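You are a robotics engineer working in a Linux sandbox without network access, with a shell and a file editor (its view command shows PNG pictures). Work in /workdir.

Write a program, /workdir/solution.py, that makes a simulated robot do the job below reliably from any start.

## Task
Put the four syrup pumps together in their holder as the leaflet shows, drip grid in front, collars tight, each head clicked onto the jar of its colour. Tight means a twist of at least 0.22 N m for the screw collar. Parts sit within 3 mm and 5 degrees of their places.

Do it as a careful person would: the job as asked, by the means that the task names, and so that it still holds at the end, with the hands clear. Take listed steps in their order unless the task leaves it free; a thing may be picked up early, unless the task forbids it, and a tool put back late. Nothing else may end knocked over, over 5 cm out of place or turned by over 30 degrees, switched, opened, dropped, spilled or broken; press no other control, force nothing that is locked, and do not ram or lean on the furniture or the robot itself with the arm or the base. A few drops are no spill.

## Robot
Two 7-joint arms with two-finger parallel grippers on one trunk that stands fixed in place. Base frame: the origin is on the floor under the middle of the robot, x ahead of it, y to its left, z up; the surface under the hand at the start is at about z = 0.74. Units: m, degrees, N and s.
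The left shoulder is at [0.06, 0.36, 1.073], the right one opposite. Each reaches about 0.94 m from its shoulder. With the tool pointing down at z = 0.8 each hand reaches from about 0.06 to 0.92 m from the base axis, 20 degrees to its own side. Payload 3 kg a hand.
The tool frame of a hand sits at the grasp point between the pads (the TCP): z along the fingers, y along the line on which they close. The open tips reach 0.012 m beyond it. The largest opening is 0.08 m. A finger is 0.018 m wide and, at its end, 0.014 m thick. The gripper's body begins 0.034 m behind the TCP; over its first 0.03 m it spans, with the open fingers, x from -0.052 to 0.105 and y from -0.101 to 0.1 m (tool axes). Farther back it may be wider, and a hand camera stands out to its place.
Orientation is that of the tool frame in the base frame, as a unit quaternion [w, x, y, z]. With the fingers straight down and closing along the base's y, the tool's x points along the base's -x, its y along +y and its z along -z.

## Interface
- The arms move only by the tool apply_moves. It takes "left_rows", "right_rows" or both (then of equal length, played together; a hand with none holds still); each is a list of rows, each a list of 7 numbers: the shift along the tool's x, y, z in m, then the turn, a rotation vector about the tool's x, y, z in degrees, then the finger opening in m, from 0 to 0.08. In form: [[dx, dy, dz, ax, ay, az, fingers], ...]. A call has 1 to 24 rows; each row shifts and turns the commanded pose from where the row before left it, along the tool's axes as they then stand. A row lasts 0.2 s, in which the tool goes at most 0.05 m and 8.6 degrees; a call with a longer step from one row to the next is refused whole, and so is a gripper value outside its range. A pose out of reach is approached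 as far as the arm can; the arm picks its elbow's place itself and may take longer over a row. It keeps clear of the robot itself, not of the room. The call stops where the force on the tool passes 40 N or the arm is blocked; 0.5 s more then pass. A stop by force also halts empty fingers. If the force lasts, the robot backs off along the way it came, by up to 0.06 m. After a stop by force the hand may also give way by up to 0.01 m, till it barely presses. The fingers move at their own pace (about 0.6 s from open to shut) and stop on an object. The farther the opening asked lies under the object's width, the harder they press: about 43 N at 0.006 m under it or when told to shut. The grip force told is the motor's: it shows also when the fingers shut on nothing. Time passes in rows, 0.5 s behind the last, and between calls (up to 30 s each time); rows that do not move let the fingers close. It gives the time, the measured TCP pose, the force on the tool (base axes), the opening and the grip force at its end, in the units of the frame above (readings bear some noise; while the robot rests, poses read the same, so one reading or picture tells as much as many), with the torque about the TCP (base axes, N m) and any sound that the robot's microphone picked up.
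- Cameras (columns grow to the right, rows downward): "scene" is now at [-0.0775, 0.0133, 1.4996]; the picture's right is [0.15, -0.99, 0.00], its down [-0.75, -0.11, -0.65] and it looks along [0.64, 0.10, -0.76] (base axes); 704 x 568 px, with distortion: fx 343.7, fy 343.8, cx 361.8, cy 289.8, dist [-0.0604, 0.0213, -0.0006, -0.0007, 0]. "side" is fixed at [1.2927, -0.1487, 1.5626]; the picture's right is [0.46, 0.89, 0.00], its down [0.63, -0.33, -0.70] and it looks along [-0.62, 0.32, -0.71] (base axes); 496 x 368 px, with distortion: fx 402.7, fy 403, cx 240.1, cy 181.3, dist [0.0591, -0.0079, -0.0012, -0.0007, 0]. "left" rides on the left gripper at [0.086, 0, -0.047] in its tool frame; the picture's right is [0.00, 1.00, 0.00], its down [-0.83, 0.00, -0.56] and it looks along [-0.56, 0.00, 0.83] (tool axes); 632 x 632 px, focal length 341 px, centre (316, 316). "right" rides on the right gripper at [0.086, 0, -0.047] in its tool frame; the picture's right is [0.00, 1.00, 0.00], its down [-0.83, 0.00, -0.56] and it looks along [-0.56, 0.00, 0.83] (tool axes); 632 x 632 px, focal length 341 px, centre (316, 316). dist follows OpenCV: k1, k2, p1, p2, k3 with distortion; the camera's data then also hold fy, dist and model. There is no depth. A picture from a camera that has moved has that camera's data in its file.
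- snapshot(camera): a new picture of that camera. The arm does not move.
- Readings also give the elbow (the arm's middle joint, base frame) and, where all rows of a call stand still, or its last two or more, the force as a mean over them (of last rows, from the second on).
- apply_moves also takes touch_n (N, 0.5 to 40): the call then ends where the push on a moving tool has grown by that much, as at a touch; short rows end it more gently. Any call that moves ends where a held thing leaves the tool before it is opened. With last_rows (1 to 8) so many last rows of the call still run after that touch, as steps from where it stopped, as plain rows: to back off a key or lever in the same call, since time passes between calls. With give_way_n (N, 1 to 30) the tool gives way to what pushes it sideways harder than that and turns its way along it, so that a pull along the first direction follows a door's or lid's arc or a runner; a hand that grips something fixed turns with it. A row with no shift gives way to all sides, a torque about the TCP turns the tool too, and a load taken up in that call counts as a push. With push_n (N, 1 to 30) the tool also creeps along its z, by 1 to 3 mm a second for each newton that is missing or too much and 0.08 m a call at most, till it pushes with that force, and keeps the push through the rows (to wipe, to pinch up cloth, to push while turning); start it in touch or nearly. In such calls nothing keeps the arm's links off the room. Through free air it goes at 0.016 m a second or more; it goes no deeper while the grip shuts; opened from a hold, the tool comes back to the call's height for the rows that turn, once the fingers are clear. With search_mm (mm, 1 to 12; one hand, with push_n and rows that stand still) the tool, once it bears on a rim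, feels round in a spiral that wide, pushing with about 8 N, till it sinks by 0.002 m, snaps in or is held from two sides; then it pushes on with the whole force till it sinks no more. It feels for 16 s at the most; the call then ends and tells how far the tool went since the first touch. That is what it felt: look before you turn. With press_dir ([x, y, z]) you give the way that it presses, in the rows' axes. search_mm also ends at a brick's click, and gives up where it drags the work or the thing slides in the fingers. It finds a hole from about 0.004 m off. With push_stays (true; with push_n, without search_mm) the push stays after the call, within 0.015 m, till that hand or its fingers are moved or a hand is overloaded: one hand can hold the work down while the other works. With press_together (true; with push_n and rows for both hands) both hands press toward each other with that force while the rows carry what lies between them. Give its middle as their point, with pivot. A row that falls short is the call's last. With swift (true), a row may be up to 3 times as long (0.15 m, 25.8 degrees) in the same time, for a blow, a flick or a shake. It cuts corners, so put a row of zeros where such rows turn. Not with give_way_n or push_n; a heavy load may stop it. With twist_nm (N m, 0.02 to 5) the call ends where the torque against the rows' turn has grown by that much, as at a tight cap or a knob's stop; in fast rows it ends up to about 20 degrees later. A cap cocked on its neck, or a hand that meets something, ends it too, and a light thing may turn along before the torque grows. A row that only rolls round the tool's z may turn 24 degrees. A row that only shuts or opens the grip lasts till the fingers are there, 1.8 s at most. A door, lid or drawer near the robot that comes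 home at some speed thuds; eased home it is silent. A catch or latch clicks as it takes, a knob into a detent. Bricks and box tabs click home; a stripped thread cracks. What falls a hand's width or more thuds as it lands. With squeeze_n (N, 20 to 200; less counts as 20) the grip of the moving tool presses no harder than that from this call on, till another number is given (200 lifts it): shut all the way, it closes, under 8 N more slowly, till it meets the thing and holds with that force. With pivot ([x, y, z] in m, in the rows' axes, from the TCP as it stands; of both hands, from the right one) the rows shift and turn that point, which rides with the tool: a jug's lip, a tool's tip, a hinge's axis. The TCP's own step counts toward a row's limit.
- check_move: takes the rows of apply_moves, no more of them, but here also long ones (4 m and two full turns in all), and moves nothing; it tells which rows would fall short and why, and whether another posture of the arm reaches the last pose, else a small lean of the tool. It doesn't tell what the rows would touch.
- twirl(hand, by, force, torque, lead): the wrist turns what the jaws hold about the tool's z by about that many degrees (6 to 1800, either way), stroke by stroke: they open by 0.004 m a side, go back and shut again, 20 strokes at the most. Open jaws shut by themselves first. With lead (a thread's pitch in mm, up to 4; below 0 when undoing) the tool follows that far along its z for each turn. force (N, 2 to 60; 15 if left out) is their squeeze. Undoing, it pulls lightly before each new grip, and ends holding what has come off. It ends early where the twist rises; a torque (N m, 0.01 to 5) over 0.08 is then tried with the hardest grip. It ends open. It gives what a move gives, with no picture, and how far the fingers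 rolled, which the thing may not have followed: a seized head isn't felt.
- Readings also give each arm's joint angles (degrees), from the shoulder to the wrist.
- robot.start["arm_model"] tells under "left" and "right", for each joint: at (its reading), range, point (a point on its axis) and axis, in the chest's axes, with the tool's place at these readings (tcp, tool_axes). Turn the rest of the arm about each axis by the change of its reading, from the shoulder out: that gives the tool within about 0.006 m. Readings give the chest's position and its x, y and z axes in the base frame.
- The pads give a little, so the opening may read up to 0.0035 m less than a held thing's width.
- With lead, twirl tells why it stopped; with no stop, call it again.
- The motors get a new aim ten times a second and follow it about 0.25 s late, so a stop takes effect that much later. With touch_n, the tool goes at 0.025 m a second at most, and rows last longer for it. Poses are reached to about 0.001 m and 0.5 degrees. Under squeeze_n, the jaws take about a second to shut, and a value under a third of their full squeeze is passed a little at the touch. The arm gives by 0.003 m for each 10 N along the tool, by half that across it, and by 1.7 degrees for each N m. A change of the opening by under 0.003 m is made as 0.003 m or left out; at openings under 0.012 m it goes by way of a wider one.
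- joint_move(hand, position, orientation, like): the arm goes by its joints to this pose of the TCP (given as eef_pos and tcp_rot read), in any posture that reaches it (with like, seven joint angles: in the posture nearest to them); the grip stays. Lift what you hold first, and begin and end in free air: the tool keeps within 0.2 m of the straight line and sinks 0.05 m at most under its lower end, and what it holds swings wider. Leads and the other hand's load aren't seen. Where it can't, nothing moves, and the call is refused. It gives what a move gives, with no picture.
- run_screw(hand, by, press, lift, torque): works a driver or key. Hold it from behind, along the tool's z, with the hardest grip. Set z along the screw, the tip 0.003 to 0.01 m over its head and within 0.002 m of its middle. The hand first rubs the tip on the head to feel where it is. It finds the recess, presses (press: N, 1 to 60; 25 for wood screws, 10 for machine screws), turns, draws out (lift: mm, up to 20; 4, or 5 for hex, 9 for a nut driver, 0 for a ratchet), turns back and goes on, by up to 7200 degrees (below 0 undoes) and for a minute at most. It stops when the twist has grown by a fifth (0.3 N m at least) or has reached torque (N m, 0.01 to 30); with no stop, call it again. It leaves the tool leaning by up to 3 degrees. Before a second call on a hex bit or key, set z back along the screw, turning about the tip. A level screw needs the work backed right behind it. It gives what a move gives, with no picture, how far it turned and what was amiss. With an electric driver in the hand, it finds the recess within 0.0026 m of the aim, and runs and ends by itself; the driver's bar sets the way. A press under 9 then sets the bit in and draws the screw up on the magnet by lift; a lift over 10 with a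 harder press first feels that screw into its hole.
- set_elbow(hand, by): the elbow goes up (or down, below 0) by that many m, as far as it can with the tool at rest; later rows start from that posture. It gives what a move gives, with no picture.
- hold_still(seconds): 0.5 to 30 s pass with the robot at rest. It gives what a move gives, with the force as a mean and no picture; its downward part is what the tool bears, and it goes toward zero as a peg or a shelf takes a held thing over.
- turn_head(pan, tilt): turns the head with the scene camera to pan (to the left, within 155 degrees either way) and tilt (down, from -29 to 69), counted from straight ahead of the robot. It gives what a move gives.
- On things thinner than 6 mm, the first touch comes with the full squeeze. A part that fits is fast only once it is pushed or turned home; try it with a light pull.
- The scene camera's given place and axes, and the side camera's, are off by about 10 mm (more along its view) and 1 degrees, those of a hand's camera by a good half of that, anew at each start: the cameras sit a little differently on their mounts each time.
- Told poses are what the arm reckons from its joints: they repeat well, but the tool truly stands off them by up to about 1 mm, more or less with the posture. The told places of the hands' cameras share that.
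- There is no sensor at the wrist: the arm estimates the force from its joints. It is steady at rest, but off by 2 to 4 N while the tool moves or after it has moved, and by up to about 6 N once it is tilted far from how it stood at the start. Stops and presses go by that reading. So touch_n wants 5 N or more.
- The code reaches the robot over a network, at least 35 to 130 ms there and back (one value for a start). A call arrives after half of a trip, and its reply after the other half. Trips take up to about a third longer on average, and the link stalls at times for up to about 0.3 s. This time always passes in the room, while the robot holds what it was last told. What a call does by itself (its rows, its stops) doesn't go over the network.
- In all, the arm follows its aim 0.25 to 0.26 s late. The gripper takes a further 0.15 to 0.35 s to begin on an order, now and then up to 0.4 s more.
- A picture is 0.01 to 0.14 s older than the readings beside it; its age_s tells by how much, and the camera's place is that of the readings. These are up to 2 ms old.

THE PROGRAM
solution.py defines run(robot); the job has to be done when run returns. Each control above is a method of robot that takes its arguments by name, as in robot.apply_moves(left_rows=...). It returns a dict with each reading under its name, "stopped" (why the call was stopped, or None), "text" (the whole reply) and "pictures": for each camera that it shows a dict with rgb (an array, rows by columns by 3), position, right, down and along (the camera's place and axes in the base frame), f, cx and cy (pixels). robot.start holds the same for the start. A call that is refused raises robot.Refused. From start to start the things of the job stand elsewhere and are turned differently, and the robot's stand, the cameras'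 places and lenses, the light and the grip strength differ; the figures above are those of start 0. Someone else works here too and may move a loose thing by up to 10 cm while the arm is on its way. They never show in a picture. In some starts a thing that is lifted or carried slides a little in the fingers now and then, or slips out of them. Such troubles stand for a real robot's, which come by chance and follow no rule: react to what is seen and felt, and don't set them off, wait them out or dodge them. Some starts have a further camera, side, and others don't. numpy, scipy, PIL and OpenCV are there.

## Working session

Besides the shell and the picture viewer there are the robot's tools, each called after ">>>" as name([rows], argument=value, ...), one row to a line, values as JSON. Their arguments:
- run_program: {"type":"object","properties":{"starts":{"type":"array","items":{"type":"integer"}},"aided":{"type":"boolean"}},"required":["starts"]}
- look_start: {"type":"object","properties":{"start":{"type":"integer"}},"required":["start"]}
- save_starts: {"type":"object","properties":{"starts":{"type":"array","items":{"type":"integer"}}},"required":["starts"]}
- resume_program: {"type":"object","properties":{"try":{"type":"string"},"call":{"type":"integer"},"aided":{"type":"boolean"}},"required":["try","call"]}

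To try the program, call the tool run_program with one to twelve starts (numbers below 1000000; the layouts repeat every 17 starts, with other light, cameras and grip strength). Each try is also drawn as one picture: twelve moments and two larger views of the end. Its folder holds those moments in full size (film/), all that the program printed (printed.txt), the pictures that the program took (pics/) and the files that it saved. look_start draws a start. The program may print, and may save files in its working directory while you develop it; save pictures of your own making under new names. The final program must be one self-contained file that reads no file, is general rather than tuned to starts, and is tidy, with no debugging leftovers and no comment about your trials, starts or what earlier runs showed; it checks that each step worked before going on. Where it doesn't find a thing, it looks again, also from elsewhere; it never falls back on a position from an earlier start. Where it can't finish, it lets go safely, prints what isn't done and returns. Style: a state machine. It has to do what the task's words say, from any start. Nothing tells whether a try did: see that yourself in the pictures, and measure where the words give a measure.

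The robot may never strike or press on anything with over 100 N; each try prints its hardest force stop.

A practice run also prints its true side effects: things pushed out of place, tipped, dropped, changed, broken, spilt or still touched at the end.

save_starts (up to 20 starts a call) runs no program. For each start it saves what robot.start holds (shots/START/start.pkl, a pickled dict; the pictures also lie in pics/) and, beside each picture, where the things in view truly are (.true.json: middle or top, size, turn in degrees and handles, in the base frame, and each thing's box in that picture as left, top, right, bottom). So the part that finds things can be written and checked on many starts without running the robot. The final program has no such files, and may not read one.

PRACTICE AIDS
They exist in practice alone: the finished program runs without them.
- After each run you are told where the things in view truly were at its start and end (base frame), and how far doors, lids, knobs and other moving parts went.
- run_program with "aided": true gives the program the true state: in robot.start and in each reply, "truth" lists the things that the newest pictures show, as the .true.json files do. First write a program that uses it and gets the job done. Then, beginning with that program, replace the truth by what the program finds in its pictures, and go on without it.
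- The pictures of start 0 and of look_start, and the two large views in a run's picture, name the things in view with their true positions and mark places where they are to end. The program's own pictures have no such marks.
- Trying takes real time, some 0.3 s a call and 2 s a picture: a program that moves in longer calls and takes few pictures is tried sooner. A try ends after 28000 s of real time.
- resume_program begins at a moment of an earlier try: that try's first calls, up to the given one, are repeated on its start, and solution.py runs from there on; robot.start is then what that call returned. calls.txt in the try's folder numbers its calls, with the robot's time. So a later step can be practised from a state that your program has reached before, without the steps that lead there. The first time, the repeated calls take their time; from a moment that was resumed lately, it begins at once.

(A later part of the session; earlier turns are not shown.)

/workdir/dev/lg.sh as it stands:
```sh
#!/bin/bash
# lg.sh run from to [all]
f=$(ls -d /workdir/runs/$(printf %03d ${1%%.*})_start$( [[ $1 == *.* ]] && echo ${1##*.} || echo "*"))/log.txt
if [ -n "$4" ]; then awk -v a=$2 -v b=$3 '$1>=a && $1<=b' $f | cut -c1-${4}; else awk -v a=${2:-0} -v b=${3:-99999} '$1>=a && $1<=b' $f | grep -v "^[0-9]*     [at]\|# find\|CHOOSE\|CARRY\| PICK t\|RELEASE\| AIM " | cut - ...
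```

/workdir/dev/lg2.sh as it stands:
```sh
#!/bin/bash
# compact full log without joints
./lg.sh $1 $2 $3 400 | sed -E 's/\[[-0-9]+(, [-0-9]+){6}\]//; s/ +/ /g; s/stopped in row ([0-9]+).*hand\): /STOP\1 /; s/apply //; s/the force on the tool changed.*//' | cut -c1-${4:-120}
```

>>> run_program(starts=[1,3,5,6,10,11,13,40], aided=true)

```text
start 1: the program ran to its end; ended at 2612 s after 1311 calls; force stops 0; side effects: none; picture: runs/036_start1/film.png
truly, at the start (base frame, m): drip grid middle [0.801, 0.041, 0.75], turned -95.0 degrees; strawberry syrup jar middle [0.801, 0.276, 0.792], turned -98.0 degrees; pump body middle [0.802, -0.195, 0.752], turned 99.0 degrees; pineapple syrup jar middle [0.722, 0.273, 0.792], turned -92.0 degrees; pump body middle [0.718, 0.05, 0.777], turned -59.0 degrees; mint syrup jar middle [0.838, 0.419, 0.792], turned -106.0 degrees; pump body middle [0.936, -0.287, 0.752], turned -90.0 degrees; grape syrup jar middle [0.739, 0.367, 0.792], turned -83.0 degrees; pump body middle [0.776, -0.407, 0.752], turned 78.0 degrees; screw collar middle [0.602, -0.239, 0.749], turned -30.0 degrees; red pump head middle [0.62, 0.308, 0.754], turned 78.0 degrees; screw collar middle [0.604, -0.369, 0.749], turned -11.0 degrees; yellow pump head middle [0.739, 0.463, 0.754], turned -67.0 degrees; screw collar middle [0.64, -0.456, 0.749], turned 88.0 degrees; green pump head middle [0.563, 0.218, 0.754], turned -48.0 degrees; screw collar middle [0.681, -0.436, 0.749], turned -10.0 degrees
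truly, at the end (base frame, m): drip grid middle [0.634, -0.001, 0.754], turned -90.0 degrees; strawberry syrup jar middle [0.706, 0.134, 0.796], turned -90.0 degrees; pineapple syrup jar middle [0.706, 0.046, 0.796], turned -90.0 degrees; pump body middle [0.706, -0.136, 0.825], turned -12.0 degrees; mint syrup jar middle [0.706, -0.044, 0.796], turned -180.0 degrees; pump body middle [0.705, 0.046, 0.825], turned 175.0 degrees; grape syrup jar middle [0.706, -0.136, 0.796], turned 90.0 degrees; pump body middle [0.706, 0.134, 0.825], turned -73.0 degrees; screw collar middle [0.706, 0.134, 0.844], turned 58.0 degrees; red pump head middle [0.684, 0.134, 0.894], turned -90.0 degrees; screw collar middle [0.706, 0.046, 0.844], turned -174.0 degrees; yellow pump head middle [0.683, 0.045, 0.894], turned -89.0 degrees; screw collar middle [0.706, -0.136, 0.844], turned 75.0 degrees; green pump head middle [0.684, -0.045, 0.894], turned -90.0 degrees; screw collar middle [0.706, -0.044, 0.844], turned -12.0 degrees; purple pump head middle [0.684, -0.135, 0.894], turned -91.0 degrees
carry: the hand was stopped: stopped in row 5 (right hand): the held thing left the tool; the commanded pose is now the measured one
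pick: the hand was stopped: stopped in row 5 (left hand): the held thing left the tool; the commanded pose is now the measured one
carry: the hand was stopped: stopped in row 5 (left hand): the held thing left the tool; the commanded pose is now the measured one
carry: dropped on purpose
carry: dropped on purpose
carry: dropped on purpose
carry: dropped on purpose
carry: the hand was stopped: stopped in row 4 (right hand): the held thing left the tool; the commanded pose is now the measured one
The four pumps stand finished in their holder.
calls 1311 t 2612 real 2436 cpu 284

start 3: the program ran to its end; ended at 698 s after 389 calls; force stops 0; side effects: none; picture: runs/036_start3/film.png
truly, at the start (base frame, m): drip grid middle [0.752, 0.075, 0.75], turned -92.0 degrees; strawberry syrup jar middle [0.823, 0.34, 0.792], turned 54.0 degrees; pump body middle [0.67, -0.096, 0.777], turned 31.0 degrees; pineapple syrup jar middle [0.719, 0.305, 0.792], turned -111.0 degrees; pump body middle [0.508, -0.482, 0.752], turned 70.0 degrees; mint syrup jar middle [0.784, 0.471, 0.792], turned -104.0 degrees; pump body middle [0.917, -0.235, 0.752], turned -114.0 degrees; grape syrup jar middle [0.702, 0.434, 0.792], turned -92.0 degrees; pump body middle [0.587, 0.058, 0.756], turned 8.0 degrees; screw collar middle [0.506, -0.184, 0.749], turned -61.0 degrees; red pump head middle [0.541, 0.362, 0.754], turned -94.0 degrees; screw collar middle [0.529, -0.257, 0.749], turned 171.0 degrees; yellow pump head middle [0.665, 0.542, 0.754], turned 137.0 degrees; screw collar middle [0.578, -0.391, 0.749], turned 130.0 degrees; green pump head middle [0.451, 0.242, 0.754], turned -68.0 degrees; screw collar middle [0.766, -0.374, 0.749], turned -82.0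 degrees
truly, at the end (base frame, m): drip grid middle [0.584, 0.051, 0.754], turned -90.0 degrees; strawberry syrup jar middle [0.656, 0.185, 0.796], turned 0.0 degrees; pump body middle [0.657, -0.085, 0.825], turned 94.0 degrees; pineapple syrup jar middle [0.655, 0.096, 0.796], turned -90.0 degrees; pump body middle [0.656, 0.005, 0.825], turned 26.0 degrees; mint syrup jar middle [0.656, 0.005, 0.796], turned -90.0 degrees; pump body middle [1.04, -0.225, 0.753], turned 76.0 degrees; grape syrup jar middle [0.656, -0.085, 0.796], turned -90.0 degrees; pump body middle [0.656, 0.185, 0.825], turned -108.0 degrees; screw collar middle [0.506, -0.184, 0.749], turned -61.0 degrees; red pump head middle [0.541, 0.362, 0.754], turned -94.0 degrees; screw collar middle [0.529, -0.257, 0.749], turned 171.0 degrees; yellow pump head middle [0.665, 0.542, 0.754], turned 137.0 degrees; screw collar middle [0.578, -0.391, 0.749], turned 130.0 degrees; green pump head middle [0.451, 0.242, 0.754], turned -68.0 degrees; screw collar middle [0.766, -0.374, 0.749], turned -82.0 degrees
pick: the body is not seen between the fingers
No body can be taken.
No body can be taken.
Not done: body not fitted, collar not fitted, collar not fitted, collar not fitted, collar not fitted, red head not fitted, yellow head not fitted, green head not fitted, purple head not fitted
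calls 389 t 698 real 866 cpu 163

start 5: the program ran to its end; ended at 2176 s after 1117 calls; force stops 0; side effects: none; picture: runs/036_start5/film.png
truly, at the start (base frame, m): drip grid middle [0.753, 0.16, 0.75], turned -98.0 degrees; strawberry syrup jar middle [0.772, 0.44, 0.792], turned -67.0 degrees; pump body middle [0.713, -0.056, 0.752], turned -97.0 degrees; pineapple syrup jar middle [0.662, 0.412, 0.792], turned 3.0 degrees; pump body middle [0.867, -0.169, 0.752], turned -80.0 degrees; mint syrup jar middle [0.797, 0.545, 0.792], turned -97.0 degrees; pump body middle [0.598, 0.011, 0.758], turned -4.0 degrees; grape syrup jar middle [0.665, 0.496, 0.792], turned 94.0 degrees; pump body middle [0.757, -0.295, 0.752], turned 134.0 degrees; screw collar middle [0.582, -0.078, 0.749], turned -173.0 degrees; red pump head middle [0.477, 0.395, 0.754], turned -93.0 degrees; screw collar middle [0.454, -0.122, 0.749], turned -98.0 degrees; yellow pump head middle [0.532, 0.59, 0.754], turned 66.0 degrees; screw collar middle [0.517, -0.228, 0.749], turned -117.0 degrees; green pump head middle [0.495, 0.331, 0.754], turned -102.0 degrees; screw collar middle [0.649, -0.308, 0.749], turned -92.0 degrees
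truly, at the end (base frame, m): drip grid middle [0.585, 0.149, 0.754], turned -90.0 degrees; strawberry syrup jar middle [0.656, 0.285, 0.796], turned -89.0 degrees; pump body middle [0.655, 0.285, 0.825], turned 120.0 degrees; pineapple syrup jar middle [0.656, 0.195, 0.796], turned 0.0 degrees; pump body middle [0.656, 0.195, 0.825], turned 110.0 degrees; mint syrup jar middle [0.655, 0.104, 0.796], turned -89.0 degrees; pump body middle [0.655, 0.104, 0.825], turned -171.0 degrees; grape syrup jar middle [0.656, 0.014, 0.796], turned 90.0 degrees; pump body middle [0.656, 0.014, 0.825], turned -126.0 degrees; screw collar middle [0.656, 0.195, 0.844], turned 179.0 degrees; red pump head middle [0.633, 0.285, 0.894], turned -89.0 degrees; screw collar middle [0.656, 0.014, 0.844], turned -117.0 degrees; yellow pump head middle [0.634, 0.195, 0.894], turned -91.0 degrees; screw collar middle [0.656, 0.285, 0.844], turned 128.0 degrees; green pump head middle [0.633, 0.105, 0.894], turned -90.0 degrees; screw collar middle [0.655, 0.104, 0.844], turned -98.0 degrees
carry: the hand was stopped: stopped in row 6 (left hand): the held thing left the tool; the commanded pose is now the measured one
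carry: dropped on purpose
carry: the hand was stopped: stopped in row 8 (left hand): the held thing left the tool; the commanded pose is now the measured one
carry: dropped on purpose
pick: the green head is not seen between the fingers
The four pumps stand finished in their holder.
calls 1117 t 2176 real 2024 cpu 211

start 6: the program ran to its end; ended at 1828 s after 977 calls; force stops 1, the hardest at 40 N; side effects: sirope collar1 on the floor; sirope collar2 on the floor; picture: runs/036_start6/film.png
truly, at the start (base frame, m): drip grid middle [0.772, 0.135, 0.75], turned -97.0 degrees; strawberry syrup jar middle [0.765, 0.403, 0.792], turned 167.0 degrees; pump body middle [0.627, -0.102, 0.753], turned -91.0 degrees; pineapple syrup jar middle [0.679, 0.377, 0.792], turned -89.0 degrees; pump body middle [0.579, 0.074, 0.756], turned 159.0 degrees; mint syrup jar middle [0.767, 0.5, 0.792], turned -75.0 degrees; pump body middle [0.787, -0.354, 0.752], turned -115.0 degrees; grape syrup jar middle [0.677, 0.496, 0.792], turned -70.0 degrees; pump body middle [0.552, -0.044, 0.763], turned -39.0 degrees; screw collar middle [0.553, -0.132, 0.749], turned -127.0 degrees; red pump head middle [0.453, 0.301, 0.754], turned -67.0 degrees; screw collar middle [0.473, -0.17, 0.749], turned -117.0 degrees; yellow pump head middle [0.579, 0.565, 0.754], turned -88.0 degrees; screw collar middle [0.543, -0.345, 0.749], turned -102.0 degrees; green pump head middle [0.499, 0.233, 0.754], turned -103.0 degrees; screw collar middle [0.655, -0.376, 0.749], turned -94.0 degrees
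truly, at the end (base frame, m): drip grid middle [0.585, 0.099, 0.754], turned -90.0 degrees; strawberry syrup jar middle [0.656, 0.236, 0.796], turned 180.0 degrees; pump body middle [0.655, 0.055, 0.825], turned -117.0 degrees; pineapple syrup jar middle [0.654, 0.144, 0.796], turned -90.0 degrees; pump body middle [0.657, 0.235, 0.825], turned 132.0 degrees; mint syrup jar middle [0.655, 0.055, 0.796], turned -88.0 degrees; pump body middle [0.655, -0.035, 0.825], turned -143.0 degrees; grape syrup jar middle [0.655, -0.035, 0.796], turned -88.0 degrees; pump body middle [0.653, 0.144, 0.825], turned 13.0 degrees; screw collar middle [2.077, -3.26, 0.021], turned -84.0 degrees; red pump head middle [0.453, 0.301, 0.754], turned -67.0 degrees; screw collar middle [1.48, -11.059, 0.022], turned 81.0 degrees; yellow pump head middle [0.579, 0.565, 0.754], turned -88.0 degrees; screw collar middle [0.655, 0.055, 0.844], turned -108.0 degrees; green pump head middle [0.499, 0.233, 0.754], turned -103.0 degrees; screw collar middle [0.655, -0.035, 0.844], turned -98.0 degrees
carry: dropped on purpose
carry: dropped on purpose
pick: the collar is no longer where it was
pick: the collar is no longer where it was
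No collar can be taken.
Not done: collar not fitted, collar not fitted, red head not fitted, yellow head not fitted, green head not fitted, purple head not fitted
calls 977 t 1828 real 1922 cpu 408

start 10: the program ran to its end; ended at 2542 s after 1294 calls; force stops 0; side effects: none; picture: runs/036_start10/film.png
truly, at the start (base frame, m): drip grid middle [0.755, 0.15, 0.75], turned -90.0 degrees; strawberry syrup jar middle [0.866, 0.436, 0.792], turned 15.0 degrees; pump body middle [0.46, 0.011, 0.752], turned 173.0 degrees; pineapple syrup jar middle [0.73, 0.403, 0.792], turned 58.0 degrees; pump body middle [0.653, -0.068, 0.758], turned 103.0 degrees; mint syrup jar middle [0.823, 0.568, 0.792], turned 105.0 degrees; pump body middle [0.755, -0.28, 0.758], turned 100.0 degrees; grape syrup jar middle [0.723, 0.494, 0.792], turned -83.0 degrees; pump body middle [0.797, -0.387, 0.752], turned -108.0 degrees; screw collar middle [0.583, -0.077, 0.749], turned -63.0 degrees; red pump head middle [0.46, 0.419, 0.754], turned -70.0 degrees; screw collar middle [0.524, -0.171, 0.749], turned -156.0 degrees; yellow pump head middle [0.619, 0.603, 0.754], turned -76.0 degrees; screw collar middle [0.526, -0.329, 0.749], turned 37.0 degrees; green pump head middle [0.493, 0.291, 0.754], turned -110.0 degrees; screw collar middle [0.679, -0.28, 0.749], turned -89.0 degrees
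truly, at the end (base frame, m): drip grid middle [0.584, 0.151, 0.754], turned -90.0 degrees; strawberry syrup jar middle [0.656, 0.285, 0.796], turned 91.0 degrees; pump body middle [0.655, 0.015, 0.825], turned -167.0 degrees; pineapple syrup jar middle [0.655, 0.194, 0.796], turned 91.0 degrees; pump body middle [0.656, 0.284, 0.825], turned -176.0 degrees; mint syrup jar middle [0.656, 0.105, 0.796], turned 90.0 degrees; pump body middle [0.656, 0.194, 0.825], turned 16.0 degrees; grape syrup jar middle [0.656, 0.014, 0.796], turned -90.0 degrees; pump body middle [0.656, 0.105, 0.825], turned 30.0 degrees; screw collar middle [0.655, 0.194, 0.844], turned -66.0 degrees; red pump head middle [0.634, 0.284, 0.894], turned -90.0 degrees; screw collar middle [0.656, 0.014, 0.844], turned -180.0 degrees; yellow pump head middle [0.635, 0.186, 0.894], turned -67.0 degrees; screw collar middle [0.656, 0.285, 0.844], turned 156.0 degrees; green pump head middle [0.634, 0.105, 0.894], turned -90.0 degrees; screw collar middle [0.656, 0.105, 0.844], turned -122.0 degrees
pick: the purple jar is no longer where it was
pick: the body is not seen between the fingers
carry: dropped on purpose
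carry: dropped on purpose
carry: the hand was stopped: stopped in row 8 (left hand): the held thing left the tool; the commanded pose is now the measured one
carry: dropped on purpose
carry: the hand was stopped: stopped in row 4 (left hand): the held thing left the tool; the commanded pose is now the measured one
release: the green head is not where it was put
aim: the green head is not seen between the fingers
The four pumps stand finished in their holder.
calls 1294 t 2542 real 2554 cpu 440

start 11: the program ran to its end; ended at 1468 s after 647 calls; force stops 0; side effects: none; picture: runs/036_start11/film.png
truly, at the start (base frame, m): drip grid middle [0.787, 0.088, 0.75], turned -96.0 degrees; strawberry syrup jar middle [0.854, 0.339, 0.792], turned -95.0 degrees; pump body middle [0.677, 0.164, 0.782], turned 41.0 degrees; pineapple syrup jar middle [0.68, 0.313, 0.792], turned -102.0 degrees; pump body middle [0.812, -0.173, 0.752], turned -134.0 degrees; mint syrup jar middle [0.866, 0.45, 0.792], turned -93.0 degrees; pump body middle [0.59, -0.361, 0.752], turned 86.0 degrees; grape syrup jar middle [0.771, 0.384, 0.792], turned -118.0 degrees; pump body middle [0.49, -0.188, 0.752], turned 0.0 degrees; screw collar middle [0.579, -0.187, 0.749], turned -159.0 degrees; red pump head middle [0.476, 0.272, 0.754], turned -107.0 degrees; screw collar middle [0.589, -0.284, 0.749], turned -107.0 degrees; yellow pump head middle [0.463, 0.389, 0.754], turned -77.0 degrees; screw collar middle [0.513, -0.459, 0.749], turned 8.0 degrees; green pump head middle [0.489, 0.173, 0.754], turned -51.0 degrees; screw collar middle [0.779, -0.402, 0.749], turned 142.0 degrees
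truly, at the end (base frame, m): drip grid middle [0.585, 0.049, 0.754], turned -90.0 degrees; strawberry syrup jar middle [0.655, 0.185, 0.796], turned -89.0 degrees; pump body middle [0.655, -0.085, 0.825], turned -17.0 degrees; pineapple syrup jar middle [0.655, 0.095, 0.796], turned -90.0 degrees; pump body middle [0.654, 0.185, 0.825], turned 110.0 degrees; mint syrup jar middle [0.655, 0.005, 0.796], turned -89.0 degrees; pump body middle [0.655, 0.095, 0.825], turned -137.0 degrees; grape syrup jar middle [0.655, -0.085, 0.796], turned -88.0 degrees; pump body middle [0.655, 0.005, 0.825], turned -30.0 degrees; screw collar middle [0.631, -0.158, 0.752], turned -135.0 degrees; red pump head middle [0.476, 0.272, 0.754], turned -107.0 degrees; screw collar middle [0.655, 0.095, 0.844], turned -159.0 degrees; yellow pump head middle [0.463, 0.389, 0.754], turned -77.0 degrees; screw collar middle [0.655, 0.005, 0.844], turned 3.0 degrees; green pump head middle [0.489, 0.173, 0.754], turned -51.0 degrees; screw collar middle [0.655, -0.085, 0.844], turned 149.0 degrees
carry: dropped on purpose
carry: dropped on purpose
No collar can be taken.
No collar can be taken.
Not done: collar not fitted, red head not fitted, yellow head not fitted, green head not fitted, purple head not fitted
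calls 647 t 1468 real 1531 cpu 256

start 13: the program ran to its end; ended at 2162 s after 1147 calls; force stops 0; side effects: sirope collar1 on the floor; picture: runs/036_start13/film.png
truly, at the start (base frame, m): drip grid middle [0.795, -0.01, 0.75], turned -95.0 degrees; strawberry syrup jar middle [0.845, 0.302, 0.792], turned -58.0 degrees; pump body middle [0.482, -0.179, 0.752], turned -84.0 degrees; pineapple syrup jar middle [0.715, 0.254, 0.792], turned 174.0 degrees; pump body middle [0.707, -0.228, 0.752], turned 99.0 degrees; mint syrup jar middle [0.723, 0.439, 0.792], turned -117.0 degrees; pump body middle [0.578, -0.462, 0.752], turned -12.0 degrees; grape syrup jar middle [0.749, 0.352, 0.792], turned -93.0 degrees; pump body middle [0.9, -0.297, 0.753], turned 25.0 degrees; screw collar middle [0.603, -0.219, 0.749], turned -7.0 degrees; red pump head middle [0.513, 0.309, 0.754], turned -85.0 degrees; screw collar middle [0.532, -0.334, 0.749], turned -84.0 degrees; yellow pump head middle [0.509, 0.445, 0.754], turned -58.0 degrees; screw collar middle [0.618, -0.3, 0.749], turned 158.0 degrees; green pump head middle [0.604, 0.246, 0.754], turned -101.0 degrees; screw collar middle [0.648, -0.453, 0.749], turned -101.0 degrees
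truly, at the end (base frame, m): drip grid middle [0.634, 0.001, 0.754], turned -90.0 degrees; strawberry syrup jar middle [0.706, 0.136, 0.796], turned -90.0 degrees; pump body middle [0.704, -0.044, 0.825], turned -22.0 degrees; pineapple syrup jar middle [0.705, 0.045, 0.796], turned -180.0 degrees; pump body middle [0.706, 0.138, 0.825], turned 5.0 degrees; mint syrup jar middle [0.704, -0.045, 0.796], turned -1.0 degrees; pump body middle [0.704, -0.135, 0.825], turned -10.0 degrees; grape syrup jar middle [0.705, -0.135, 0.796], turned -90.0 degrees; pump body middle [0.705, 0.045, 0.825], turned -42.0 degrees; screw collar middle [-0.19, -0.337, 0.022], turned -129.0 degrees; red pump head middle [0.513, 0.309, 0.754], turned -85.0 degrees; screw collar middle [0.705, -0.135, 0.844], turned -124.0 degrees; yellow pump head middle [0.509, 0.445, 0.754], turned -58.0 degrees; screw collar middle [0.705, 0.045, 0.844], turned 164.0 degrees; green pump head middle [0.604, 0.246, 0.754], turned -101.0 degrees; screw collar middle [0.704, -0.045, 0.844], turned -99.0 degrees
carry: the hand was stopped: stopped in row 3 (left hand): the held thing left the tool; the commanded pose is now the measured one
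carry: dropped on purpose
carry: dropped on purpose
aim: a collar nearby has moved
pick: a collar nearby has moved
fit: the collar does not go home
No collar can be taken.
No collar can be taken.
Not done: collar not fitted, red head not fitted, yellow head not fitted, green head not fitted, purple head not fitted
calls 1147 t 2162 real 2191 cpu 399

start 40: the program ran to its end; ended at 2256 s after 1223 calls; force stops 1, the hardest at 40 N; side effects: none; picture: runs/036_start40/film.png
truly, at the start (base frame, m): drip grid middle [0.772, 0.135, 0.75], turned -97.0 degrees; strawberry syrup jar middle [0.765, 0.403, 0.792], turned 167.0 degrees; pump body middle [0.627, -0.102, 0.753], turned -91.0 degrees; pineapple syrup jar middle [0.679, 0.377, 0.792], turned -89.0 degrees; pump body middle [0.579, 0.074, 0.756], turned 159.0 degrees; mint syrup jar middle [0.767, 0.5, 0.792], turned -75.0 degrees; pump body middle [0.787, -0.353, 0.752], turned -115.0 degrees; grape syrup jar middle [0.677, 0.497, 0.792], turned -70.0 degrees; pump body middle [0.552, -0.044, 0.763], turned -39.0 degrees; screw collar middle [0.553, -0.132, 0.749], turned -127.0 degrees; red pump head middle [0.453, 0.302, 0.754], turned -67.0 degrees; screw collar middle [0.473, -0.17, 0.749], turned -117.0 degrees; yellow pump head middle [0.579, 0.565, 0.754], turned -88.0 degrees; screw collar middle [0.543, -0.345, 0.749], turned -102.0 degrees; green pump head middle [0.499, 0.233, 0.754], turned -103.0 degrees; screw collar middle [0.655, -0.376, 0.749], turned -94.0 degrees
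truly, at the end (base frame, m): drip grid middle [0.584, 0.099, 0.754], turned -90.0 degrees; strawberry syrup jar middle [0.655, 0.236, 0.796], turned -180.0 degrees; pump body middle [0.655, -0.035, 0.825], turned 54.0 degrees; pineapple syrup jar middle [0.655, 0.145, 0.796], turned 2.0 degrees; pump body middle [0.656, 0.237, 0.825], turned -122.0 degrees; mint syrup jar middle [0.655, 0.055, 0.796], turned 2.0 degrees; pump body middle [0.655, 0.144, 0.825], turned -169.0 degrees; grape syrup jar middle [0.655, -0.035, 0.796], turned -179.0 degrees; pump body middle [0.655, 0.055, 0.825], turned 10.0 degrees; screw collar middle [0.655, 0.145, 0.844], turned 139.0 degrees; red pump head middle [0.442, 0.314, 0.754], turned -15.0 degrees; screw collar middle [0.655, -0.035, 0.844], turned -115.0 degrees; yellow pump head middle [0.579, 0.565, 0.754], turned -88.0 degrees; screw collar middle [0.655, -0.242, 0.754], turned 178.0 degrees; green pump head middle [0.485, 0.308, 0.754], turned -43.0 degrees; screw collar middle [0.655, 0.055, 0.844], turned -99.0 degrees
carry: the hand was stopped: stopped in row 5 (left hand): the held thing left the tool; the commanded pose is now the measured one
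pick: the hand was stopped: stopped in row 1 (left hand): the force on the tool passed its limit at 40 N (the readings are from after the stop); the commanded pose is now the measured one
carry: the hand was stopped: stopped in row 5 (left hand): the held thing left the tool; the commanded pose is now the measured one
carry: dropped on purpose
carry: dropped on purpose
pick: the collar is no longer where it was
No collar can be taken.
No collar can be taken.
Not done: collar not fitted, red head not fitted, yellow head not fitted, green head not fitted, purple head not fitted
calls 1223 t 2256 real 2385 cpu 533
```

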